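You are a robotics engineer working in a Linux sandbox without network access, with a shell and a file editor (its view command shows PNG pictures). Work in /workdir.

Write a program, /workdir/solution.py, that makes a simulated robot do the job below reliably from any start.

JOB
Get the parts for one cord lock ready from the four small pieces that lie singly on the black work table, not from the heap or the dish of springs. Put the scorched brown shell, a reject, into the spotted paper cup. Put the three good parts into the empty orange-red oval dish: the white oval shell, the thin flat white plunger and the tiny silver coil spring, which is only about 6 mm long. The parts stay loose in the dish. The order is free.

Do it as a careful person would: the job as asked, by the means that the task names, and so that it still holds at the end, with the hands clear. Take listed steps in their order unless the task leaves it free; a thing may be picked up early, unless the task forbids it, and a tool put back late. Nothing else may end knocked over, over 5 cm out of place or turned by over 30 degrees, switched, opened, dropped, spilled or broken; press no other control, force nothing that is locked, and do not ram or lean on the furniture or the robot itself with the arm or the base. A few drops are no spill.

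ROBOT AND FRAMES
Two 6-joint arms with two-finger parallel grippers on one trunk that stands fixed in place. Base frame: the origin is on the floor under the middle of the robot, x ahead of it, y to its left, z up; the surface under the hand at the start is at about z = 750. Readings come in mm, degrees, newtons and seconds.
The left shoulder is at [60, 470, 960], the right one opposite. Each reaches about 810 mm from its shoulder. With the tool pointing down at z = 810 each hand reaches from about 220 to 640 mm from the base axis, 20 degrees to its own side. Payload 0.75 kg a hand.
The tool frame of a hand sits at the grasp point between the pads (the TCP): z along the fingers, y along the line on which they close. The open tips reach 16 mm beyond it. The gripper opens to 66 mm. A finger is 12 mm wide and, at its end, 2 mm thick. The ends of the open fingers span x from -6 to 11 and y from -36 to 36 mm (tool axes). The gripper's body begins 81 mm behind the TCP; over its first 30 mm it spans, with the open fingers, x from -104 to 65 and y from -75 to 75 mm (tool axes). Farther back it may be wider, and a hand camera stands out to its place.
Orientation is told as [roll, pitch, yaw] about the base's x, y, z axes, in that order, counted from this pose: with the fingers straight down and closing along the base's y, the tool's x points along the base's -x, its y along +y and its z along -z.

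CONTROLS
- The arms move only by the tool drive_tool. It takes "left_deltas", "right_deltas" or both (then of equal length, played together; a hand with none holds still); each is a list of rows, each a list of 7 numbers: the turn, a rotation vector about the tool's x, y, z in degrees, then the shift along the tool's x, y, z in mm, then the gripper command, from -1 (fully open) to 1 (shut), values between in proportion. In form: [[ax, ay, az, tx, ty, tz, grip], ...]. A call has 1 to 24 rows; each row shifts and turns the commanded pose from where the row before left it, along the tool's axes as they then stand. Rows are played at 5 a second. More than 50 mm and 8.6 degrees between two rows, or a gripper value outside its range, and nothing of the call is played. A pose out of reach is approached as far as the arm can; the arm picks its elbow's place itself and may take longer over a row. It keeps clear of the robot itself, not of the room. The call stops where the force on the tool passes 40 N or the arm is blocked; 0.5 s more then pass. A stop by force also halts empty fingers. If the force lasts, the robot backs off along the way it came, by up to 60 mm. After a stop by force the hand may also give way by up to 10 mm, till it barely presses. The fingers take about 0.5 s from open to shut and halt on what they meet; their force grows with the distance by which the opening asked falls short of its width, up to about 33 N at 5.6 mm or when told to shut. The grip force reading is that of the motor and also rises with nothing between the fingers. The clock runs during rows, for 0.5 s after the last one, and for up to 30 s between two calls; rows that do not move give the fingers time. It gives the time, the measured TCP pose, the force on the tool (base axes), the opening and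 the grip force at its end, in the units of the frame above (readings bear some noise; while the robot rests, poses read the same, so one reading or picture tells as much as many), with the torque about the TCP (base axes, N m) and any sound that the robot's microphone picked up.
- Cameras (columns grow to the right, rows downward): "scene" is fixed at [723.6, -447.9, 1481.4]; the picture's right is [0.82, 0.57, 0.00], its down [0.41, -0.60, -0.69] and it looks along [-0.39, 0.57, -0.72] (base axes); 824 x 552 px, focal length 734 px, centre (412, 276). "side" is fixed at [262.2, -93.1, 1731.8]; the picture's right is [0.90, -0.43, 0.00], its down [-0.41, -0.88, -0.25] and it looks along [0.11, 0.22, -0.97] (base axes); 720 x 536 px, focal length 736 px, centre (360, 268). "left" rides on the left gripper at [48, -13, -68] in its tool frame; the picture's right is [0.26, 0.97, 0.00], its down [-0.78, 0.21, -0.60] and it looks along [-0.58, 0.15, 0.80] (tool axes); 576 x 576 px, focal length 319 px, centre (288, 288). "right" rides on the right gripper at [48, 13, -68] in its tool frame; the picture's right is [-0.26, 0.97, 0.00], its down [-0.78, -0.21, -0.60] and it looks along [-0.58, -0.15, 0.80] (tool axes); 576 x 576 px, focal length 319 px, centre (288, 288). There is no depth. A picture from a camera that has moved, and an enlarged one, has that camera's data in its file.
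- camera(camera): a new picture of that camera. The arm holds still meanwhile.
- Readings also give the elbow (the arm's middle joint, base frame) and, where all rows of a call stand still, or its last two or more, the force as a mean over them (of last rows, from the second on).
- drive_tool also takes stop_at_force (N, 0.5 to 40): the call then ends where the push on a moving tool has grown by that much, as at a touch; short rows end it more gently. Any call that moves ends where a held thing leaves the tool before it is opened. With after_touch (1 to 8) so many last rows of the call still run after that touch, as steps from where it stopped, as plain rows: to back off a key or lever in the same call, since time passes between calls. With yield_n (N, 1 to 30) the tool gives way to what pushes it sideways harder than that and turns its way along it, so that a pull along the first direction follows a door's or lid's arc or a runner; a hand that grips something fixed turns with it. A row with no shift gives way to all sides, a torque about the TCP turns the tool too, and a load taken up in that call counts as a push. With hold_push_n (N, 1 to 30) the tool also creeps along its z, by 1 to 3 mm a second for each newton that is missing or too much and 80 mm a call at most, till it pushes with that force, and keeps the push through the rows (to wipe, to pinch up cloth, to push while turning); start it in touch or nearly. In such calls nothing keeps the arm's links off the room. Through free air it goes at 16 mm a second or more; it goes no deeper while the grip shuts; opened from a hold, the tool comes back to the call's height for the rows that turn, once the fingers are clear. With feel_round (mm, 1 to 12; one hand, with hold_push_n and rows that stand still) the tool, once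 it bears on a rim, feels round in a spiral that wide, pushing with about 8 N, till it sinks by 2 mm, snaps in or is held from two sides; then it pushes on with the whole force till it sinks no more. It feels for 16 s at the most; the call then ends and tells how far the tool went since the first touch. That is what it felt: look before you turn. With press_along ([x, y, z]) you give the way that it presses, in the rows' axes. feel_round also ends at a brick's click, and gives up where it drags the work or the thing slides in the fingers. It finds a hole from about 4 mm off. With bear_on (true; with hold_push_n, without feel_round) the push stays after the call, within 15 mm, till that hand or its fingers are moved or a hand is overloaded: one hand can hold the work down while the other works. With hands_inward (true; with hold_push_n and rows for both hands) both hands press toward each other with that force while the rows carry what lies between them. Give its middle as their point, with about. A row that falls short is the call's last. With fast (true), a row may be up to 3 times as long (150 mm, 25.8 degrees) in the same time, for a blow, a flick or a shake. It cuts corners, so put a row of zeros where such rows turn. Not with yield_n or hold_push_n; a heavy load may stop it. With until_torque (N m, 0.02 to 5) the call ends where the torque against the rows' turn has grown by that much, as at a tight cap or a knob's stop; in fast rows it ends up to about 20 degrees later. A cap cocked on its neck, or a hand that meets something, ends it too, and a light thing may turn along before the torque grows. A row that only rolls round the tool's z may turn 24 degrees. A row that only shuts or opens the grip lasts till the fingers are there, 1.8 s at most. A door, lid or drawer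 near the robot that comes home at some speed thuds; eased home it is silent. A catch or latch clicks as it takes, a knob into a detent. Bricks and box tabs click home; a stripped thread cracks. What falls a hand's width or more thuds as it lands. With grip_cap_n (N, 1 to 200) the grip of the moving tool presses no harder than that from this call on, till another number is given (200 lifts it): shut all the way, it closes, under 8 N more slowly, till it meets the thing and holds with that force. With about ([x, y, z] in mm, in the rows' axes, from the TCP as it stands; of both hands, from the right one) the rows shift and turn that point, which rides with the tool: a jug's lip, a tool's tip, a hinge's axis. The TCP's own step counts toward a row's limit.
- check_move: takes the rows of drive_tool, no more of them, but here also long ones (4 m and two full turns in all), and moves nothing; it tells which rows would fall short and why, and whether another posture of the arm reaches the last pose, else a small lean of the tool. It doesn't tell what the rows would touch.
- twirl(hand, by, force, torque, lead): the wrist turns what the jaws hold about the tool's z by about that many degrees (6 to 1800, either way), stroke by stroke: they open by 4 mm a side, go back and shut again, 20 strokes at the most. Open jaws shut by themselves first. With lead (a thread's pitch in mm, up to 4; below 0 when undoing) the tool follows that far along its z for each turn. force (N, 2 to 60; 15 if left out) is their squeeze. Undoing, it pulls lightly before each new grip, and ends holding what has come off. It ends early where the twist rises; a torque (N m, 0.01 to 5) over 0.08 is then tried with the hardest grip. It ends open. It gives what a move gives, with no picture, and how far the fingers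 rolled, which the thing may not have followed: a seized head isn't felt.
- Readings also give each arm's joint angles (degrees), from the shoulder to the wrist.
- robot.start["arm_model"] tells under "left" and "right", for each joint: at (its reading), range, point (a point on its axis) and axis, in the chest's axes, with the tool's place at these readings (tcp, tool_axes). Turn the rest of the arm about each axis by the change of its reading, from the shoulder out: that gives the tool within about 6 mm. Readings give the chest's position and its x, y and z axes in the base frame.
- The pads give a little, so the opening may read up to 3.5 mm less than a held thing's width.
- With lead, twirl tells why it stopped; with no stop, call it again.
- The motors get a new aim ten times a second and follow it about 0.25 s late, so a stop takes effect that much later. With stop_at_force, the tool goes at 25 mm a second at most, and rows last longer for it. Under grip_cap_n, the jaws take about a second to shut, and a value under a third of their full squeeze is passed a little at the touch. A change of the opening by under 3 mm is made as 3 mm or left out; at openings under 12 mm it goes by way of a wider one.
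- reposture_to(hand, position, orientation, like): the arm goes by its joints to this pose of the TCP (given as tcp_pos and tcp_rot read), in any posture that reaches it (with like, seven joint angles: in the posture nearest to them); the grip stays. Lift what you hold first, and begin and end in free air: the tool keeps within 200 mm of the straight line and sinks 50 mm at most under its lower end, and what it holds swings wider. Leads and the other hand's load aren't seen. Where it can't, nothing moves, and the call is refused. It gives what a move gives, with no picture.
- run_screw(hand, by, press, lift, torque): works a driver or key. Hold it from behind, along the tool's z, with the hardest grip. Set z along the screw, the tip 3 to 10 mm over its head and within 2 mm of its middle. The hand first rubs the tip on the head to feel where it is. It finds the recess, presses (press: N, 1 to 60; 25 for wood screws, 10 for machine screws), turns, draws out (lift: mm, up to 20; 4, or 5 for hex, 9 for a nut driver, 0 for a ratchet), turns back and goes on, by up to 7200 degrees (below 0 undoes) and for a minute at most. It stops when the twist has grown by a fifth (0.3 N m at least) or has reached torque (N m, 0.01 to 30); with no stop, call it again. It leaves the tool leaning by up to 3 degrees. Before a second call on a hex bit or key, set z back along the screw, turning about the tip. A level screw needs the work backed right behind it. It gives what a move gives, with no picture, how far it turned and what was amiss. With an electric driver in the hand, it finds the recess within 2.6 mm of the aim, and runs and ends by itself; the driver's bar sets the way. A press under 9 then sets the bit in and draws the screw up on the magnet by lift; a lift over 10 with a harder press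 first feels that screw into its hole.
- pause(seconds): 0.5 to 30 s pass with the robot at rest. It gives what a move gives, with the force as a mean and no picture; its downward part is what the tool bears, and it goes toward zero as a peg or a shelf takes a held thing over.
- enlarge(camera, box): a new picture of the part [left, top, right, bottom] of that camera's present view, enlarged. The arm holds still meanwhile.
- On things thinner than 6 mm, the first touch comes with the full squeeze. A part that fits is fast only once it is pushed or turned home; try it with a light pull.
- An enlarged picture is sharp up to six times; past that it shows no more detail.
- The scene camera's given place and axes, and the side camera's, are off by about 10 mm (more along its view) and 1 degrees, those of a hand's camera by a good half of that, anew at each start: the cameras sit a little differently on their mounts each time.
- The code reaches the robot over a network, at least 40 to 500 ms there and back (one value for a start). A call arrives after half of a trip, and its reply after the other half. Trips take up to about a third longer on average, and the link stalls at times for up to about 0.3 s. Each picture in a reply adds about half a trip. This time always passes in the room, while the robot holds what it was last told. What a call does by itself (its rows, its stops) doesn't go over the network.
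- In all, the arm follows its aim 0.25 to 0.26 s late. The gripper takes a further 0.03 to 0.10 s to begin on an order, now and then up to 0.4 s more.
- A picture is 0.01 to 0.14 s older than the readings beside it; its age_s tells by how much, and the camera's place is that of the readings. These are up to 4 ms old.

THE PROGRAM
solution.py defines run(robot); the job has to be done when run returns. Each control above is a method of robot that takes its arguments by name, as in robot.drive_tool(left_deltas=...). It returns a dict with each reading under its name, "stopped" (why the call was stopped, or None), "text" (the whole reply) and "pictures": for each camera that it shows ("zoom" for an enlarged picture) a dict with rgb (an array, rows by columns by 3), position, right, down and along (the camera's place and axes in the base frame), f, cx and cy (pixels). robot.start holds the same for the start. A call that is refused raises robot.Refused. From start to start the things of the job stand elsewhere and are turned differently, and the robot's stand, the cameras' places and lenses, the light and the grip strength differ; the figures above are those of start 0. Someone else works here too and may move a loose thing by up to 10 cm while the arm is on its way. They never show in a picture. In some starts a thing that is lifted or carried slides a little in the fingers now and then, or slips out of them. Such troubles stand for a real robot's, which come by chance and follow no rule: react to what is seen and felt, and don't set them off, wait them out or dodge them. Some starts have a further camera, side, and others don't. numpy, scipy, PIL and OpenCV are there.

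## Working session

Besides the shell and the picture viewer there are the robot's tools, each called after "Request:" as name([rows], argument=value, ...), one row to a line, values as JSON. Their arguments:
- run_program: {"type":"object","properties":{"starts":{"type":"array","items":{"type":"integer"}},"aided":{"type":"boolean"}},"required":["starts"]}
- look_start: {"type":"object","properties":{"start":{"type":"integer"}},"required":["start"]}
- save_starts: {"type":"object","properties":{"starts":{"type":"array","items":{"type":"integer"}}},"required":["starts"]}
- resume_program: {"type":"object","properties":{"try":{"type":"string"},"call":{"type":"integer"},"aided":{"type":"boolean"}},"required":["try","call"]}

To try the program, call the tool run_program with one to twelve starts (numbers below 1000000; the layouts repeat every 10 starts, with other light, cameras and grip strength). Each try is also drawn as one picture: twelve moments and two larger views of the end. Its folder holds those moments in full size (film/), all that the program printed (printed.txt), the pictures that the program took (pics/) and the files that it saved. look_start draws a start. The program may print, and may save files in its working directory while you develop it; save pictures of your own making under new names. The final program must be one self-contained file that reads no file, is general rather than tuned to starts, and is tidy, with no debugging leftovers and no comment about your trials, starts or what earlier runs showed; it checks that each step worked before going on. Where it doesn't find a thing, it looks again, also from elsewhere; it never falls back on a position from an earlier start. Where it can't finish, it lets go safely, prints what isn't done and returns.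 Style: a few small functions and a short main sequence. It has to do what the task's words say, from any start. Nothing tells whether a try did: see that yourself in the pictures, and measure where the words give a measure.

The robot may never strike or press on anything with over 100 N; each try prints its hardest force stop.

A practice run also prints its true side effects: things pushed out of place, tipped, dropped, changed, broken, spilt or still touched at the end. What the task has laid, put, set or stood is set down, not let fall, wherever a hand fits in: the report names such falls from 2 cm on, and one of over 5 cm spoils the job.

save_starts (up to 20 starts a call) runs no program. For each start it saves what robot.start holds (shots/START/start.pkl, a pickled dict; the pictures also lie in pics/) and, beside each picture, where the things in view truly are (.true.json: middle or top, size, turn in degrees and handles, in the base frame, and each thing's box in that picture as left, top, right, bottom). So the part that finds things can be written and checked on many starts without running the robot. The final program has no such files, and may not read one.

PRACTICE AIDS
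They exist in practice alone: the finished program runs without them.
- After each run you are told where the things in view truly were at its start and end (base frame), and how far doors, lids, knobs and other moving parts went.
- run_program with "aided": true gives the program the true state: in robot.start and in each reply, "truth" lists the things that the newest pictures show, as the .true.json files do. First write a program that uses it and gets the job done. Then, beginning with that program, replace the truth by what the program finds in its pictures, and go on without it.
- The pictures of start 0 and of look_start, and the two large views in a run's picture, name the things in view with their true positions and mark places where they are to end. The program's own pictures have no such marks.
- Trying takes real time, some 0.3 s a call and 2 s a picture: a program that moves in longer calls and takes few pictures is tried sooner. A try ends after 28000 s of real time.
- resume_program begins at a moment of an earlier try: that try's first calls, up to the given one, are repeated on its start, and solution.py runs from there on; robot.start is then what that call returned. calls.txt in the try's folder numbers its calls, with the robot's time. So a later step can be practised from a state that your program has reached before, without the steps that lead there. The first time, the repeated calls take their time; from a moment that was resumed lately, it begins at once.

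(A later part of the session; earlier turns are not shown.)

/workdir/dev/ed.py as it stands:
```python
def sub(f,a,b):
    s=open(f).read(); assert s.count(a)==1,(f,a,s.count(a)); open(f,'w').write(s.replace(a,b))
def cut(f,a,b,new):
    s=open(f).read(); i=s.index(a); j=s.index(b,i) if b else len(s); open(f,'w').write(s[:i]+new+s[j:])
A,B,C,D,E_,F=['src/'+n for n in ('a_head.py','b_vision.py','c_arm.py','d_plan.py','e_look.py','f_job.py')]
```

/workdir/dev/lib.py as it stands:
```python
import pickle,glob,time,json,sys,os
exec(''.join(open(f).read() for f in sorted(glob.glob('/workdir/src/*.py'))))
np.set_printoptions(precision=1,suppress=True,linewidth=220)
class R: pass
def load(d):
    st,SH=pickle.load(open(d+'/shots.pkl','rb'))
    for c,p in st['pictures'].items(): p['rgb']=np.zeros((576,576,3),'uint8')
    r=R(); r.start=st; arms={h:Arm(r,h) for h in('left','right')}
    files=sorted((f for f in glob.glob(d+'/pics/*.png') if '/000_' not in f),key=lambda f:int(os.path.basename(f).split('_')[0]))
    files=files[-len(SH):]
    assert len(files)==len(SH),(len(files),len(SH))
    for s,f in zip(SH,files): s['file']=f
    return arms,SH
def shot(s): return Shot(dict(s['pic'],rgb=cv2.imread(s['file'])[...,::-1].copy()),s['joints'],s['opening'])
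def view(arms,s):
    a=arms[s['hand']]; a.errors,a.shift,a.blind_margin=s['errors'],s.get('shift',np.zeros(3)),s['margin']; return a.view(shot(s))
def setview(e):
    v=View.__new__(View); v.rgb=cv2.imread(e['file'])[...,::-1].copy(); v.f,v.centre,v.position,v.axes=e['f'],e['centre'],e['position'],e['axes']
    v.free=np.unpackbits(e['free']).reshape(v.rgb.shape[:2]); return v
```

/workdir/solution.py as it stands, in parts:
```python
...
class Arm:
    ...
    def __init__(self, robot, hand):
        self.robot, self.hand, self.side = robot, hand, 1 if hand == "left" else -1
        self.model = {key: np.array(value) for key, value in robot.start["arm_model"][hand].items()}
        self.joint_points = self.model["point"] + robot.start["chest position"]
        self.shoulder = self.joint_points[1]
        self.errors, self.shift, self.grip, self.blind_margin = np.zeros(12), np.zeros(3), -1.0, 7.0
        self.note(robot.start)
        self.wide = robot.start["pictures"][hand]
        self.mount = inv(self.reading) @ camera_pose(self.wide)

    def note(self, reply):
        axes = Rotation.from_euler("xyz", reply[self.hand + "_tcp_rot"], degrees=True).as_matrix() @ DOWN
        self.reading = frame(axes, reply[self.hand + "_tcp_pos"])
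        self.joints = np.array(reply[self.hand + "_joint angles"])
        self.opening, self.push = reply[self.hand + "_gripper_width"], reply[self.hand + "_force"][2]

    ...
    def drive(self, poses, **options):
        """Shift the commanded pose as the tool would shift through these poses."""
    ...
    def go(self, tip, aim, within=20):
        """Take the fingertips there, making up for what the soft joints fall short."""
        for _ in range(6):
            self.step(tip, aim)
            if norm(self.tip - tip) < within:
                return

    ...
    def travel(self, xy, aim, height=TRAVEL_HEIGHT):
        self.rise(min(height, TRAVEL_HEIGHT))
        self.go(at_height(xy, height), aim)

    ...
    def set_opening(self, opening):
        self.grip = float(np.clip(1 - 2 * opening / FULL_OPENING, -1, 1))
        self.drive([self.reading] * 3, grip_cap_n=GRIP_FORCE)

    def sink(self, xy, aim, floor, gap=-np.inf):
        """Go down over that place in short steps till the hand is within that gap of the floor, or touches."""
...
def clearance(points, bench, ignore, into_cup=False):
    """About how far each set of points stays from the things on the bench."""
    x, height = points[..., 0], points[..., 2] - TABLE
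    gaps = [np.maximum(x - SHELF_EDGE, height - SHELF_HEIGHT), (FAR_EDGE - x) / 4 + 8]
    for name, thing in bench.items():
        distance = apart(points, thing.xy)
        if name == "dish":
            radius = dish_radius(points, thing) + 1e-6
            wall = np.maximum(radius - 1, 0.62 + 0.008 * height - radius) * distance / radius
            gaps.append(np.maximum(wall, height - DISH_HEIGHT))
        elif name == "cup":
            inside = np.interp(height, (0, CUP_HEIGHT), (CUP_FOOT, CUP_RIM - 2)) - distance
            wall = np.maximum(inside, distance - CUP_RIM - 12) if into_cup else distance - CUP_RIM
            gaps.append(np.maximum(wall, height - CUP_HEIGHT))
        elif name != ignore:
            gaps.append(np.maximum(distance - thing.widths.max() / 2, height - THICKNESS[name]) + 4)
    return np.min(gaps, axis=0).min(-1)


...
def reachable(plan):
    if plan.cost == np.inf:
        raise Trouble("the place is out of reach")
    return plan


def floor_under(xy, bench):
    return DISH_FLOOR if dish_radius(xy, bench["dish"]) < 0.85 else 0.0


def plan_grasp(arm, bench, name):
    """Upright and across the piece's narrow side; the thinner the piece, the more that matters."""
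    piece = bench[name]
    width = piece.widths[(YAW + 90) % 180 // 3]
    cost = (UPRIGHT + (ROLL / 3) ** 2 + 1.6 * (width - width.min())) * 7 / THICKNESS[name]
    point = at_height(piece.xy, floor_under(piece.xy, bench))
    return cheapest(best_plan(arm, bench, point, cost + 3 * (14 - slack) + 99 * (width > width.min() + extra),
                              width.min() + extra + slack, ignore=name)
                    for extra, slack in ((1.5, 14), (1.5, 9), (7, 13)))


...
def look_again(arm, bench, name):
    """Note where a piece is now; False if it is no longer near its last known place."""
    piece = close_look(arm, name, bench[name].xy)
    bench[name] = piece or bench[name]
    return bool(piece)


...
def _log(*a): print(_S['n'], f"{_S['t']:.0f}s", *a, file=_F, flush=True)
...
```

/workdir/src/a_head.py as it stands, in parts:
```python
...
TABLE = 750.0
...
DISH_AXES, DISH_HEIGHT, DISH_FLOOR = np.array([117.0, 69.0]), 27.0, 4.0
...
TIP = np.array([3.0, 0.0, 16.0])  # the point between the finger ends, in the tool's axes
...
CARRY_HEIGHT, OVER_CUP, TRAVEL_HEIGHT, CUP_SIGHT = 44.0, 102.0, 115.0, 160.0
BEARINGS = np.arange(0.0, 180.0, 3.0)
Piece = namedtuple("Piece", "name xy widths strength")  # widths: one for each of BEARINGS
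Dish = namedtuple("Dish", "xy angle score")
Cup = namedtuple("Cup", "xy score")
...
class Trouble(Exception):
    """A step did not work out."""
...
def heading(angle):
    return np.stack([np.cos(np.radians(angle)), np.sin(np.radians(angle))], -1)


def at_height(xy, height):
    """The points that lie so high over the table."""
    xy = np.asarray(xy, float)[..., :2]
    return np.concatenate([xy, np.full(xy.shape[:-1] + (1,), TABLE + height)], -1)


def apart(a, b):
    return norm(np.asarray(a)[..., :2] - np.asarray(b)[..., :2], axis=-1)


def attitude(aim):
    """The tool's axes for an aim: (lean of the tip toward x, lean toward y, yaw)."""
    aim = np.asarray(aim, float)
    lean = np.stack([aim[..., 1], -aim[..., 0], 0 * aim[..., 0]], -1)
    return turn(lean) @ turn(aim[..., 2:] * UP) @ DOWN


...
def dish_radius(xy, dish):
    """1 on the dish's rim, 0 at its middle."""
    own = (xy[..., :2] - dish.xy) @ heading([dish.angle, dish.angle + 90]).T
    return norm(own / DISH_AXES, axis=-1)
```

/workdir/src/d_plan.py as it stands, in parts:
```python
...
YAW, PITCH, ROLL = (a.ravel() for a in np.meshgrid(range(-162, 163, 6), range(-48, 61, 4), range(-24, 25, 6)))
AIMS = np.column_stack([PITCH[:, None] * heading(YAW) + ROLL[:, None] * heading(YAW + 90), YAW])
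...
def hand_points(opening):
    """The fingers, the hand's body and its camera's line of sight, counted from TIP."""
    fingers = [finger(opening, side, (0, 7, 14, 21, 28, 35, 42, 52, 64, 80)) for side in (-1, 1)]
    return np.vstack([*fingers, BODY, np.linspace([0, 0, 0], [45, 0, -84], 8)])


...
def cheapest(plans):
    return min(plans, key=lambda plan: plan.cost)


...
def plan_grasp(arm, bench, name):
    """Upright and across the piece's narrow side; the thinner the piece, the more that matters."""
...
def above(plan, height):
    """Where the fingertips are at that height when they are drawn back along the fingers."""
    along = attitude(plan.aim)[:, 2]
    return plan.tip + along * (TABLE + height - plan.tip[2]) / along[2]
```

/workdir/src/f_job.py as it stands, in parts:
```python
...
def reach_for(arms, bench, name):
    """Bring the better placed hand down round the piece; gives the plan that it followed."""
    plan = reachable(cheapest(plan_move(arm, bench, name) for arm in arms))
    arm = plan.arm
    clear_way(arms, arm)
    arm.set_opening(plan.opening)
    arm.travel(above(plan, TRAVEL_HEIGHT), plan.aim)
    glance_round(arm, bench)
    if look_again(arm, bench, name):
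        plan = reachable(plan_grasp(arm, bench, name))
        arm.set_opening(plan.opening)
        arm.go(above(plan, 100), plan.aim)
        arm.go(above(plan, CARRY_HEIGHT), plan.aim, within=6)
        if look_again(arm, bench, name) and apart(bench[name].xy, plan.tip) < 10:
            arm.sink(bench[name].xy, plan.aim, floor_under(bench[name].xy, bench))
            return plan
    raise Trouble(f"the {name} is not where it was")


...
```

```bash
cd /workdir; python3 - <<'E'
import json,glob
T={}
for f in glob.glob('shots/1/pics/*.true.json'):
    for t in json.load(open(f))['things']: T[t['name']]=t
for n in ('work lamp','bench scale','scorched reject shell'): print(T[n])
E
cat dev/scen.py
cat > dev/t31.py <<'E'
exec(open('dev/lib.py').read())
arms,SH=load('runs/019_start53'); arms=list(arms.values())
rng=np.random.default_rng(int(sys.argv[1]))
W=lambda y:2*np.sqrt(11.8**2*np.cos(np.radians(BEARINGS-y))**2+8.45**2*np.sin(np.radians(BEARINGS-y))**2)
LAY=[]
for L in range(10):
    T={}
    for f in glob.glob(f'shots/{L}/pics/*.true.json'):
        for t in json.load(open(f))['things']: T[t['name']]=t
    LAY.append(T)
def hidden_gap(pts,p):
    d=np.abs(pts[...,:2]-(p+[330,-20]))-[110,85]; h=pts[...,2]-TABLE
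    g1=np.maximum(norm(np.maximum(d,0),axis=-1)+np.minimum(d.max(-1),0),h-18)
    g2=np.maximum(apart(pts,p+[500,121])-70,h-22)
    return np.minimum(g1,g2)
def solid(pts,p,b):
    h=pts[...,2]-TABLE
    g3=np.maximum(apart(pts,b['cup'].xy)-np.interp(h,(0,75),(25.5,36)),h-75)
    return np.minimum(hidden_gap(pts,p),g3)
def works(g,p,b):
    ax=attitude(g.aim); pts=g.tip+hand_points(g.opening)[:-8]@ax.T
    if solid(pts,p,b).min()<-1: return 'hit'
    for H in (TRAVEL_HEIGHT,CARRY_HEIGHT):
        cam=above(g,H)+ax@(g.arm.mount[:3,3]-TIP)
        rim=at_height(b['reject'].xy+6.5*heading(np.arange(0,360,45)),6)
        ray=rim[:,None]+np.linspace(0,1,60)[:,None]*(cam-rim)[:,None]
        if solid(ray,p,b).min()<0: return 'blind'
    return 'ok'
_bp=best_plan; MISS=[]
def best_plan(arm,bench,point,cost,opening,offset=(0,0,0),ignore=None,into_cup=False):
    if not into_cup:
        for a,aim in MISS:
            if a is arm: cost=cost+K*np.exp(-(norm(AIMS-aim,axis=1)/S)**2)
    return _bp(arm,bench,point,cost,opening,offset,ignore,into_cup)
K,S=150,30
from collections import Counter; C=Counter()
for i in range(int(sys.argv[2])):
    T=LAY[i%10]; c=lambda n:np.array(T[n]['centre'][:2],float); r=c('scorched reject shell'); p=r-[260,140]
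    b={'dish':Dish(c('orange dish'),T['orange dish']['yaw'],1),'cup':Cup(c('spotted paper cup'),1)}
    s=r+(b['cup'].xy-r)*max(0,rng.uniform(-1,0.6)); u=heading(rng.uniform(0,360) if rng.random()<.6 else rng.normal(-30,40)); x=s.copy()
    for k in range(int(rng.uniform(40,150))):
        n=x+u; q=at_height(n,3)
        if solid(q,p,b)<10 or dish_radius(q,b['dish'])<0.9 or n[1]>p[1]+400:
            if k>3: x=x-u*rng.uniform(0,25); break
        x=n
    if solid(at_height(x,3),p,b)<5: continue
    b['reject']=Piece('reject',x,W(rng.uniform(0,180)),1); MISS.clear(); res=[]
    for att in range(8):
        g=cheapest(plan_grasp(a,b,'reject') for a in arms)
        if g.cost==np.inf: res.append('far'); break
        res.append(works(g,p,b))
        if res[-1]=='ok': break
        MISS.append((g.arm,g.aim))
    C[(res[0],res[-1])]+=1
    if res[0]!='ok': print(i%10,x,res,flush=True)
print(C)
E
(timeout 560 python3 dev/t31.py 1 100 > /tmp/a1.txt & timeout 560 python3 dev/t31.py 2 100 > /tmp/a2.txt; wait); cat /tmp/a1.txt /tmp/a2.txt
```

```text
# ---- dev scenarios: my own staged drops, by layout
_CUPS = [(600,116),(436,232),(429,149),(579,196),(612,272),(544,250),(524,179),(591,124),(537,211),(617,42)]
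_done = set()
def _layout():
    if 'L' not in _S: _S['L'] = int(np.argmin([apart(c, _S['truth']['cup']) for c in _CUPS]))
    return _S['L']
def _drop(arm, xy, height, aim=None):
    arm.travel(xy, arm.aim if aim is None else aim, max(height, 60)); arm.go(at_height(xy, height), arm.aim, within=5)
    arm.set_opening(arm.opening + 12); arm.grip = 1.0; arm.drive([arm.reading] * 3); _log('STAGED DROP', xy, height)
    raise Trouble('staged drop')
_take, _reach = take, reach_for
def reach_for(arms, bench, name):
    _S['bench'] = bench; _layout(); return _reach(arms, bench, name)
def take(arm, name):
    _take(arm, name)
    if name in _done: return
    _done.add(name); b = _S['bench']; L = _layout(); dish = b['dish']
    if L == 1:
        if name == 'reject': _drop(arm, dish.xy + 18 * heading(dish.angle + 90), 44)
        if name == 'spring': _drop(arm, (arm.tip[:2] + dish.xy) / 2 - [30, 0], 44)
    if L == 2:
        if name == 'shell': _drop(arm, dish.xy + 62 * heading(dish.angle + 90), 44)
        if name == 'plunger': _drop(arm, b['spring'].xy + [0, -18], 30)
    if L == 6:
        if name == 'reject': _drop(arm, b['cup'].xy + [-42, 0], 110)
        if name == 'spring': _drop(arm, dish.xy + 64 * heading(dish.angle + 90), 44)
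    if L == 7:
        if name == 'plunger': _drop(arm, dish.xy - 76 * heading(dish.angle + 90) * np.sign(heading(dish.angle + 90)[0]), 40)
        if name == 'spring': _drop(arm, b['shell'].xy, 44)
0 [687.9 -11.6] ['far']
9 [586.7 -16.7] ['hit', 'hit', 'hit', 'hit', 'ok']
0 [681.  120.1] ['far']
7 [528.7 -25. ] ['hit', 'ok']
7 [462.4  26.7] ['far']
9 [567.6 -25.4] ['hit', 'hit', 'hit', 'hit', 'hit', 'hit', 'hit', 'ok']
0 [684.7 -28.8] ['far']
6 [561.1  20. ] ['hit', 'hit', 'hit', 'hit', 'hit', 'hit', 'ok']
0 [691.7 117.7] ['far']
3 [487.2  18.7] ['hit', 'hit', 'hit', 'ok']
5 [475.4  66.2] ['hit', 'hit', 'ok']
6 [444.9  40.2] ['hit', 'ok']
7 [547.2 -19.8] ['hit', 'ok']
8 [559.4  23.5] ['hit', 'hit', 'ok']
6 [573.2  20.6] ['hit', 'ok']
9 [482.4   3. ] ['far']
0 [587.9  80.6] ['far']
4 [594.4  69.7] ['hit', 'ok']
9 [607.1  -9.8] ['hit', 'hit', 'hit', 'hit', 'hit', 'hit', 'ok']
0 [650.2 -24.3] ['hit', 'hit', 'hit', 'hit', 'hit', 'hit', 'hit', 'hit']
4 [497.5  67. ] ['hit', 'far']
5 [524.7  71.9] ['hit', 'ok']
9 [586.6  49.8] ['far']
0 [645.4  40.3] ['far']
4 [538.3  75.8] ['hit', 'hit', 'ok']
6 [424.6  53.5] ['far']
9 [506.5 -30.7] ['hit', 'hit', 'hit', 'ok']
7 [573.8 -22.4] ['hit', 'ok']
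Counter({('ok', 'ok'): 72, ('hit', 'ok'): 16, ('far', 'far'): 10, ('hit', 'hit'): 1, ('hit', 'far'): 1})
0 [569.6 -16. ] ['hit', 'ok']
5 [491.9  79.7] ['hit', 'hit', 'ok']
6 [619.9 119. ] ['hit', 'hit', 'hit', 'hit', 'hit', 'hit', 'hit', 'hit']
7 [590.6 -17.8] ['hit', 'hit', 'ok']
0 [670.4  41.6] ['far']
3 [609.8  24. ] ['hit', 'hit', 'ok']
7 [581.6 -33.3] ['hit', 'hit', 'hit', 'hit', 'hit', 'hit', 'hit', 'ok']
9 [496.3 -16.4] ['hit', 'hit', 'hit', 'hit', 'hit', 'hit', 'hit', 'hit']
8 [526.9  19.7] ['hit', 'ok']
1 [563.7  30.5] ['hit', 'ok']
5 [553.1  78.5] ['hit', 'hit', 'ok']
7 [642.2  18.1] ['far']
6 [528.9  29.1] ['hit', 'ok']
0 [551.7 -18.6] ['hit', 'hit', 'ok']
1 [510.4  23.7] ['hit', 'ok']
5 [518.5  70.7] ['hit', 'hit', 'ok']
7 [595.9 -24.1] ['hit', 'ok']
0 [587.8  -8.4] ['hit', 'hit', 'ok']
0 [531.1 -22.8] ['hit', 'ok']
6 [510.6  19.9] ['hit', 'hit', 'hit', 'ok']
1 [556.5  18.1] ['hit', 'ok']
5 [484.2  72.1] ['hit', 'ok']
3 [624.5 179.7] ['far']
7 [488.6  -0.4] ['hit', 'ok']
Counter({('ok', 'ok'): 75, ('hit', 'ok'): 19, ('far', 'far'): 3, ('hit', 'hit'): 2})Traceback (most recent call last):
  File "<stdin>", line 5, in <module>
KeyError: 'work lamp'
```

```bash
cd /workdir; python3 - <<'E'
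s=open('dev/t31.py').read()
s=s.replace("""            if a is arm: cost=cost+K*np.exp(-(norm(AIMS-aim,axis=1)/S)**2)""","""            cost=cost+PEN(a is arm,aim)""")
s=s[:s.index("    b['reject']=Piece")]+"""    b['reject']=Piece('reject',x,W(rng.uniform(0,180)),1); MISS.clear()
    g0=cheapest(plan_grasp(a,b,'reject') for a in arms)
    if g0.cost==np.inf or works(g0,p,b)=='ok': continue
    row=[]
    for PEN in PENS:
        MISS[:]=[(g0.arm,g0.aim)]; n=9
        for att in range(2,8):
            g=cheapest(plan_grasp(a,b,'reject') for a in arms)
            if g.cost==np.inf: break
            if works(g,p,b)=='ok': n=att; break
            MISS.append((g.arm,g.aim))
        row.append(n)
    print(*row,flush=True)
"""
s=s.replace("K,S=150,30","""cs=lambda aim:heading(YAW-aim[2])[:,0]
PENS=[lambda o,aim:o*150*np.exp(-(norm(AIMS-aim,axis=1)/30)**2), lambda o,aim:60*cs(aim)**8, lambda o,aim:60*cs(aim)**2,
 lambda o,aim:o*60*np.maximum(cs(aim),0)**8+30*cs(aim)**4, lambda o,aim:o*80*cs(aim)**4, lambda o,aim:o*100*np.maximum(cs(aim),0)**2]""")
open('dev/t32.py','w').write(s)
E
(timeout 570 python3 dev/t32.py 1 130 > /tmp/a1.txt & timeout 570 python3 dev/t32.py 2 130 > /tmp/a2.txt; wait); python3 - <<'E'
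import numpy as np
a=np.vstack([np.loadtxt(f) for f in('/tmp/a1.txt','/tmp/a2.txt')]); print(len(a),'mean',a.mean(0).round(2),'fail',(a==9).sum(0))
E
```

```text
55 mean [3.82 4.02 5.11 3.55 3.76 3.89] fail [ 8 11 23  8  9 11]
```

```bash
cd /workdir; python3 - <<'E'
exec(open('dev/ed.py').read())
sub(C,"""        self.note(robot.start)
""","""        self.tried = []  # the plans of its grasps so far
        self.note(robot.start)
""")
sub(D,"""            wall = np.maximum(radius - 1, 0.62 + 0.008 * height - radius) * distance / radius
""","""            wall = np.maximum(radius - 1, 0.62 + 0.008 * height - radius) * np.maximum(distance / radius, DISH_AXES[1])
""")
sub(D,'''    """Upright and across the piece's narrow side; the thinner the piece, the more that matters."""''',
'''    """Upright, across the piece's narrow side, and unlike any grasp that has already left it lying there."""''')
sub(D,"""    point = at_height(piece.xy, floor_under(piece.xy, bench))
""","""    for plan in arm.tried:
        cost += 150 * np.exp(-(norm(AIMS - plan.aim, axis=1) / 30) ** 2) * (apart(plan.tip, piece.xy) < 12)
    point = at_height(piece.xy, floor_under(piece.xy, bench))
""")
cut(F,"    if look_again(arm, bench, name):\n        plan","def take(",'''    seen = look_again(arm, bench, name)
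    if seen:
        plan = reachable(plan_grasp(arm, bench, name))
        arm.set_opening(plan.opening)
        arm.go(above(plan, 100), plan.aim)
        arm.go(above(plan, CARRY_HEIGHT), plan.aim, within=6)
    arm.tried.append(plan)
    if not (seen and look_again(arm, bench, name) and apart(bench[name].xy, plan.tip) < 10):
        raise Trouble(f"the {name} does not show where it was")
    arm.sink(bench[name].xy, plan.aim, floor_under(bench[name].xy, bench))
    return plan


''')
E
sed -n '/^def reach_for/,/^def take/p' src/f_job.py; python3 dev/t23.py | grep -v '^     [0-9]'
cat > dev/scen2.py <<'E'


# ---- dev scenarios: my own staged drops of the reject, by layout
_CUPS = [(600,116),(436,232),(429,149),(579,196),(612,272),(544,250),(524,179),(591,124),(537,211),(617,42)]
_done = set()
def _drop(arm, xy, height, aim=None):
    arm.travel(xy, arm.aim if aim is None else aim, max(height, 110)); arm.go(at_height(xy, height), arm.aim, within=5)
    arm.set_opening(arm.opening + 12); arm.grip = 1.0; arm.drive([arm.reading] * 3); _log('STAGED DROP', xy, height)
    raise Trouble('staged drop')
_take, _reach = take, reach_for
def reach_for(arms, bench, name):
    _S['bench'] = bench
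    if 'L' not in _S: _S['L'] = int(np.argmin([apart(c, _S['truth']['cup']) for c in _CUPS]))
    return _reach(arms, bench, name)
def take(arm, name):
    _take(arm, name)
    if name in _done or name != 'reject': return
    _done.add(name); r = _S['bench']['reject'].xy; L = _S['L']
    if L == 1: _drop(arm, r + [50, -60], 36, np.array([14., -14, -60]))
    if L == 3: _drop(arm, r + [100, -58], 36, np.array([25., -22, -30]))
    if L == 5: _drop(arm, r + [10, -60], 36, np.array([0., -5, 20]))
    if L == 6: _drop(arm, r + [30, -110], 36, np.array([14., -14, -45]))
    if L == 4: _drop(arm, r + [105, 10], 30, np.array([22., -12, -30]))
    if L == 8: _drop(arm, r + [-35, -62], 40, np.array([0., 0, -90]))
E
sed -i 's/^THICKNESS = .*/&/' src/a_head.py; sh dev/build.sh; cat dev/scen2.py >> solution.py
cat >> solution.py <<'E'
_settle = settle
def settle(arms, bench, name): return _settle(arms, bench, name) if name == 'reject' else True
E
python3 -m py_compile solution.py
```

```text
def reach_for(arms, bench, name):
    """Bring the better placed hand down round the piece; gives the plan that it followed."""
    plan = reachable(cheapest(plan_move(arm, bench, name) for arm in arms))
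    arm = plan.arm
    clear_way(arms, arm)
    arm.set_opening(plan.opening)
    arm.travel(above(plan, TRAVEL_HEIGHT), plan.aim)
    glance_round(arm, bench)
    seen = look_again(arm, bench, name)
    if seen:
        plan = reachable(plan_grasp(arm, bench, name))
        arm.set_opening(plan.opening)
        arm.go(above(plan, 100), plan.aim)
        arm.go(above(plan, CARRY_HEIGHT), plan.aim, within=6)
    arm.tried.append(plan)
    if not (seen and look_again(arm, bench, name) and apart(bench[name].xy, plan.tip) < 10):
        raise Trouble(f"the {name} does not show where it was")
    arm.sink(bench[name].xy, plan.aim, floor_under(bench[name].xy, bench))
    return plan


def take(arm, name):
0 [545.  24.] [595. 110.] [421. -62.] grasp left 17.9 [ 18.7 -20.8 -48. ] w20.2
    turn 3.6 [530.9  38.1 750. ] [27.8 -2.9 -6. ] 0.6s
    again 6.6 [ 14.9 -13.4 -42. ] w17.0
1 [495.  74.] [431. 226.] [333. -80.] grasp left 4.2 [  2.5 -11.7 -78. ] w17.2
2 [495. 124.] [424. 143.] [322. -48.] grasp left 15.9 [  -7.5   -6.6 -102. ] w17.2
3 [495.  74.] [574. 190.] [375. -26.] grasp left 4.6 [  1.7  -7.8 -78. ] w17.2
4 [545. 124.] [607. 266.] [425.  24.] grasp left 5.4 [  2.5 -11.7 -78. ] w17.2
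5 [495. 124.] [539. 244.] [359.  30.] grasp left 2.4 [  0.4  -4.  -84. ] w17.0
6 [495.  74.] [519. 173.] [375. -26.] grasp left 7.7 [  1.2  -3.8 -72. ] w17.6
7 [545.  24.] [586. 118.] [425. -76.] grasp left 19.1 [ 20.8 -18.7 -42. ] w20.9
    turn 5.4 [513.2  55.8 750. ] [27.8  2.9  6. ] 0.6s
    again 3.8 [ 11.9 -10.7 -42. ] w16.9
8 [495.  74.] [532. 205.] [338. -11.] grasp left 4.2 [  1.3 -11.9 -84. ] w17.0
9 [545.  24.] [612.  36.] [425. -76.] grasp left 18.7 [ 20.8 -18.7 -42. ] w20.9
    turn 5.4 [513.2  55.8 750. ] [27.8  2.9  6. ] 0.6s
    again 3.8 [ 11.9 -10.7 -42. ] w16.9
999 solution.py
```

Request:
run_program(starts=[61,73,65,66,64,68], aided=true)

```text
start 61: the program ran to its end; ended at 306 s after 208 calls; force stops 0; side effects: none; picture: runs/020_start61/film.png
truly, at the start (base frame, mm): scorched reject shell middle [500.0, 80.0, 754.0], turned 90.0 degrees; spotted paper cup middle [436.0, 232.0, 788.0], turned 27.0 degrees; cord lock shell middle [320.0, 170.0, 754.0], turned -180.0 degrees; orange dish middle [338.0, -74.0, 763.0], turned 82.0 degrees; cord lock plunger middle [240.0, -60.0, 752.0], turned 0.0 degrees; bench scale tare button middle [484.0, -135.0, 769.0], slid to -0.0 (shut 0.0, open 2.0); bench scale middle [570.0, -80.0, 759.0], turned -90.0 degrees; parts scoop middle [548.0, -212.0, 771.0], turned -180.0 degrees; work lamp middle [730.0, 61.0, 978.0], turned 0.0 degrees
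truly, at the end (base frame, mm): scorched reject shell middle [427.0, 233.0, 758.0], turned -20.0 degrees; spotted paper cup middle [435.0, 232.0, 788.0], turned 25.0 degrees; cord lock shell middle [320.0, 170.0, 754.0], turned -180.0 degrees; orange dish middle [338.0, -74.0, 763.0], turned 82.0 degrees; cord lock plunger middle [240.0, -60.0, 752.0], turned 0.0 degrees; spring stock bag middle [522.0, -395.0, 761.0]; shell stock bag middle [519.0, -501.0, 766.0]; plastic tub middle [555.0, -600.0, 793.0], turned 90.0 degrees; parts scoop middle [548.0, -212.0, 771.0], turned -180.0 degrees; bench scale tare button middle [484.0, -135.0, 769.0], slid to -0.0 (shut 0.0, open 2.0); clear cup middle [655.0, -415.0, 785.0], turned 90.0 degrees; lid middle [280.0, -800.0, 809.0], turned 90.0 degrees; cord lock plunger middle [630.0, -576.0, 752.0], turned 50.0 degrees; lidded box middle [280.0, -800.0, 780.0], turned 90.0 degrees
truly, parts that move: bench scale tare button slides from 0 (shut) to 2 (open) mm: -0 at the start, -0 to -0 on the way, -0 at the end; work lamp switch slides from 0 (shut) to 2 (open) mm: -0 at the start, -0 to -0 on the way, -0 at the end
With the reject: staged drop.
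All four pieces are in place.

start 73: the program ran to its end; ended at 594 s after 300 calls; force stops 0; side effects: none; picture: runs/020_start73/film.png
truly, at the start (base frame, mm): scorched reject shell middle [500.0, 80.0, 754.0], turned 90.0 degrees; spotted paper cup middle [579.0, 196.0, 788.0], turned -172.0 degrees; cord lock shell middle [320.0, 170.0, 754.0], turned 180.0 degrees; orange dish middle [380.0, -20.0, 763.0], turned 90.0 degrees; cord lock plunger middle [240.0, -60.0, 752.0], turned 0.0 degrees; bench scale tare button middle [484.0, -135.0, 769.0], slid to -0.0 (shut 0.0, open 2.0); bench scale middle [570.0, -80.0, 759.0], turned -90.0 degrees; work lamp middle [730.0, 61.0, 978.0], turned 0.0 degrees; parts scoop middle [548.0, -212.0, 771.0], turned 180.0 degrees
truly, at the end (base frame, mm): scorched reject shell middle [631.0, 13.0, 759.0], turned -160.0 degrees; spotted paper cup middle [579.0, 196.0, 788.0], turned -172.0 degrees; cord lock shell middle [320.0, 170.0, 754.0], turned 180.0 degrees; orange dish middle [380.0, -20.0, 763.0], turned 90.0 degrees; cord lock plunger middle [240.0, -60.0, 752.0], turned 0.0 degrees; spring stock bag middle [522.0, -395.0, 761.0]; shell stock bag middle [519.0, -502.0, 766.0]; plastic tub middle [555.0, -600.0, 793.0], turned 90.0 degrees; parts scoop middle [548.0, -212.0, 771.0], turned 180.0 degrees; bench scale tare button middle [484.0, -135.0, 769.0], slid to -0.0 (shut 0.0, open 2.0); clear cup middle [655.0, -415.0, 785.0], turned 90.0 degrees; cord lock plunger middle [630.0, -576.0, 752.0], turned 50.0 degrees
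truly, parts that move: bench scale tare button slides from 0 (shut) to 2 (open) mm: -0 at the start, -0 to -0 on the way, -0 at the end; work lamp switch slides from 0 (shut) to 2 (open) mm: -0 at the start, -0 to -0 on the way, -0 at the end
With the reject: staged drop.
With the reject: the reject does not show where it was.
With the reject: the reject is nowhere to be seen.
With the reject: the place is out of reach.
With the reject: the place is out of reach.
With the reject: the reject does not show where it was.
With the reject: the place is out of reach.
With the reject: the place is out of reach.
With the reject: the place is out of reach.
With the reject: the place is out of reach.
With the reject: the place is out of reach.
With the reject: the place is out of reach.
With the reject: the place is out of reach.
With the reject: the place is out of reach.
Not in place: reject

start 65: the program ran to its end; ended at 591 s after 444 calls; force stops 0; side effects: none; picture: runs/020_start65/film.png
truly, at the start (base frame, mm): scorched reject shell middle [500.0, 130.0, 754.0], turned 90.0 degrees; spotted paper cup middle [544.0, 250.0, 788.0], turned 152.0 degrees; cord lock shell middle [320.0, 220.0, 754.0], turned 180.0 degrees; orange dish middle [364.0, 36.0, 763.0], turned 90.0 degrees; cord lock plunger middle [240.0, -10.0, 752.0], turned 0.0 degrees; bench scale tare button middle [484.0, -85.0, 769.0], slid to -0.0 (shut 0.0, open 2.0); bench scale middle [570.0, -30.0, 759.0], turned -90.0 degrees; parts scoop middle [548.0, -162.0, 771.0], turned 180.0 degrees; spring stock bag middle [522.0, -345.0, 761.0]
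truly, at the end (base frame, mm): scorched reject shell middle [533.0, 65.0, 754.0], turned -69.0 degrees; spotted paper cup middle [544.0, 250.0, 788.0], turned 152.0 degrees; cord lock shell middle [320.0, 220.0, 754.0], turned 180.0 degrees; orange dish middle [364.0, 36.0, 763.0], turned 90.0 degrees; cord lock plunger middle [240.0, -10.0, 752.0], turned 0.0 degrees; shell stock bag middle [519.0, -452.0, 766.0]; spring stock bag middle [522.0, -345.0, 761.0]; plastic tub middle [555.0, -550.0, 793.0], turned 90.0 degrees; lid middle [280.0, -750.0, 809.0], turned 90.0 degrees; lidded box middle [280.0, -750.0, 780.0], turned 90.0 degrees; clear cup middle [655.0, -365.0, 785.0], turned 90.0 degrees; cord lock plunger middle [630.0, -526.0, 752.0], turned 50.0 degrees; parts scoop middle [548.0, -162.0, 771.0], turned 180.0 degrees; bench scale tare button middle [484.0, -84.0, 769.0], slid to -0.0 (shut 0.0, open 2.0)
truly, parts that move: bench scale tare button slides from 0 (shut) to 2 (open) mm: -0 at the start, -0 to -0 on the way, -0 at the end; work lamp switch slides from 0 (shut) to 2 (open) mm: -0 at the start, -0 to -0 on the way, -0 at the end
With the reject: staged drop.
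With the reject: the reject is not in the fingers.
With the reject: the reject is not in the fingers.
With the reject: the reject is not in the fingers.
With the reject: the reject is not in the fingers.
With the reject: the reject does not show where it was.
With the reject: the reject is not in the fingers.
With the reject: the reject is not in the fingers.
With the reject: the reject is not in the fingers.
With the reject: the reject is not in the fingers.
With the reject: the reject does not show where it was.
With the reject: the reject does not show where it was.
With the reject: the reject does not show where it was.
With the reject: the reject is not in the fingers.
Not in place: reject

start 66: the program ran to its end; ended at 695 s after 337 calls; force stops 0; side effects: none; picture: runs/020_start66/film.png
truly, at the start (base frame, mm): scorched reject shell middle [500.0, 80.0, 754.0], turned 90.0 degrees; spotted paper cup middle [524.0, 179.0, 788.0], turned 141.0 degrees; cord lock shell middle [320.0, 170.0, 754.0], turned -180.0 degrees; orange dish middle [380.0, -20.0, 763.0], turned 90.0 degrees; cord lock plunger middle [240.0, -60.0, 752.0], turned 0.0 degrees; bench scale tare button middle [484.0, -135.0, 769.0], slid to -0.0 (shut 0.0, open 2.0); bench scale middle [570.0, -80.0, 759.0], turned -90.0 degrees; parts scoop middle [548.0, -212.0, 771.0], turned -180.0 degrees; work lamp middle [730.0, 61.0, 978.0], turned 0.0 degrees
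truly, at the end (base frame, mm): scorched reject shell middle [463.0, 191.0, 763.0], turned -26.0 degrees; spotted paper cup middle [473.0, 201.0, 788.0], turned 141.0 degrees; cord lock shell middle [320.0, 170.0, 754.0], turned -180.0 degrees; orange dish middle [380.0, -20.0, 763.0], turned 90.0 degrees; cord lock plunger middle [240.0, -60.0, 752.0], turned 0.0 degrees; spring stock bag middle [522.0, -395.0, 761.0]; shell stock bag middle [519.0, -501.0, 766.0]; plastic tub middle [555.0, -600.0, 793.0], turned 90.0 degrees; parts scoop middle [548.0, -212.0, 771.0], turned -180.0 degrees; bench scale tare button middle [484.0, -135.0, 769.0], slid to -0.0 (shut 0.0, open 2.0); clear cup middle [655.0, -415.0, 785.0], turned 90.0 degrees; lid middle [280.0, -800.0, 809.0], turned 90.0 degrees; cord lock plunger middle [630.0, -576.0, 752.0], turned 50.0 degrees; lidded box middle [280.0, -800.0, 780.0], turned 90.0 degrees
truly, parts that move: bench scale tare button slides from 0 (shut) to 2 (open) mm: -0 at the start, -0 to -0 on the way, -0 at the end; work lamp switch slides from 0 (shut) to 2 (open) mm: -0 at the start, -0 to -0 on the way, -0 at the end
With the reject: staged drop.
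With the reject: the reject does not show where it was.
With the reject: the reject does not show where it was.
With the reject: the reject does not show where it was.
With the reject: the reject does not show where it was.
With the reject: the reject does not show where it was.
With the reject: the reject does not show where it was.
With the reject: the reject does not show where it was.
With the reject: the reject does not show where it was.
With the reject: the reject does not show where it was.
With the reject: the reject does not show where it was.
With the reject: the reject does not show where it was.
All four pieces are in place.

start 64: the program ran to its end; ended at 497 s after 237 calls; force stops 0; side effects: none; picture: runs/020_start64/film.png
truly, at the start (base frame, mm): scorched reject shell middle [550.0, 130.0, 754.0], turned 90.0 degrees; spotted paper cup middle [612.0, 272.0, 788.0], turned 82.0 degrees; cord lock shell middle [370.0, 220.0, 754.0], turned 180.0 degrees; orange dish middle [430.0, 30.0, 763.0], turned 90.0 degrees; cord lock plunger middle [290.0, -10.0, 752.0], turned 0.0 degrees; bench scale tare button middle [534.0, -85.0, 769.0], slid to -0.0 (shut 0.0, open 2.0); bench scale middle [620.0, -30.0, 759.0], turned -90.0 degrees; parts scoop middle [598.0, -162.0, 771.0], turned 180.0 degrees; work lamp middle [780.0, 111.0, 978.0], turned 0.0 degrees
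truly, at the end (base frame, mm): scorched reject shell middle [716.0, 134.0, 754.0], turned -16.0 degrees; spotted paper cup middle [612.0, 272.0, 788.0], turned 82.0 degrees; cord lock shell middle [370.0, 220.0, 754.0], turned 180.0 degrees; orange dish middle [430.0, 30.0, 763.0], turned 90.0 degrees; cord lock plunger middle [290.0, -10.0, 752.0], turned 0.0 degrees; shell stock bag middle [569.0, -452.0, 766.0]; spring stock bag middle [572.0, -345.0, 761.0]; lid middle [330.0, -750.0, 809.0], turned 90.0 degrees; plastic tub middle [605.0, -550.0, 793.0], turned 90.0 degrees; lidded box middle [330.0, -750.0, 780.0], turned 90.0 degrees; parts scoop middle [598.0, -162.0, 771.0], turned 180.0 degrees; clear cup middle [705.0, -365.0, 785.0], turned 90.0 degrees
truly, parts that move: bench scale tare button slides from 0 (shut) to 2 (open) mm: -0 at the start, -0 to -0 on the way, -0 at the end; work lamp switch slides from 0 (shut) to 2 (open) mm: -0 at the start, -0 to -0 on the way, -0 at the end
With the reject: the left arm was stopped: stopped in row 3 (left hand): the held thing left the tool; the commanded pose is now the measured one.
With the reject: the reject does not show where it was.
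With the reject: the place is out of reach.
With the reject: the reject does not show where it was.
With the reject: the place is out of reach.
With the reject: the place is out of reach.
With the reject: the reject does not show where it was.
With the reject: the place is out of reach.
With the reject: the reject does not show where it was.
With the reject: the place is out of reach.
With the reject: the place is out of reach.
With the reject: the reject does not show where it was.
With the reject: the place is out of reach.
With the reject: the place is out of reach.
Not in place: reject

start 68: the program ran to its end; ended at 218 s after 159 calls; force stops 1, the hardest at 40 N; side effects: none; picture: runs/020_start68/film.png
truly, at the start (base frame, mm): scorched reject shell middle [500.0, 80.0, 754.0], turned 90.0 degrees; spotted paper cup middle [537.0, 211.0, 788.0], turned -54.0 degrees; cord lock shell middle [320.0, 170.0, 754.0], turned 180.0 degrees; orange dish middle [343.0, -5.0, 763.0], turned 86.0 degrees; cord lock plunger middle [240.0, -60.0, 752.0], turned 0.0 degrees; bench scale tare button middle [484.0, -135.0, 769.0], slid to -0.0 (shut 0.0, open 2.0); bench scale middle [570.0, -80.0, 759.0], turned -90.0 degrees; parts scoop middle [548.0, -212.0, 771.0], turned 180.0 degrees
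truly, at the end (base frame, mm): scorched reject shell middle [574.0, 128.0, 758.0], turned 151.0 degrees; spotted paper cup middle [570.0, 130.0, 788.0], turned -56.0 degrees; cord lock shell middle [320.0, 170.0, 754.0], turned 180.0 degrees; orange dish middle [343.0, -5.0, 763.0], turned 86.0 degrees; cord lock plunger middle [240.0, -60.0, 752.0], turned 0.0 degrees; spring stock bag middle [522.0, -395.0, 761.0]; shell stock bag middle [519.0, -502.0, 766.0]; plastic tub middle [555.0, -600.0, 793.0], turned 90.0 degrees; parts scoop middle [548.0, -212.0, 771.0], turned 180.0 degrees; bench scale tare button middle [484.0, -135.0, 769.0], slid to -0.0 (shut 0.0, open 2.0); clear cup middle [655.0, -415.0, 785.0], turned 90.0 degrees; lid middle [280.0, -800.0, 809.0], turned 90.0 degrees; cord lock plunger middle [630.0, -576.0, 752.0], turned 50.0 degrees; lidded box middle [280.0, -800.0, 780.0], turned 90.0 degrees
truly, parts that move: bench scale tare button slides from 0 (shut) to 2 (open) mm: -0 at the start, -0 to -0 on the way, -0 at the end; work lamp switch slides from 0 (shut) to 2 (open) mm: -0 at the start, -0 to -0 on the way, -0 at the end
With the reject: the left arm was stopped: stopped in row 1 (left hand): the held thing left the tool; the commanded pose is now the measured one.
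With the reject: the left arm was stopped: stopped in row 8 (left hand): the force on the tool passed its limit at 40 N (the readings are from after the stop); the commanded pose is now the measured one.
All four pieces are in place.
```

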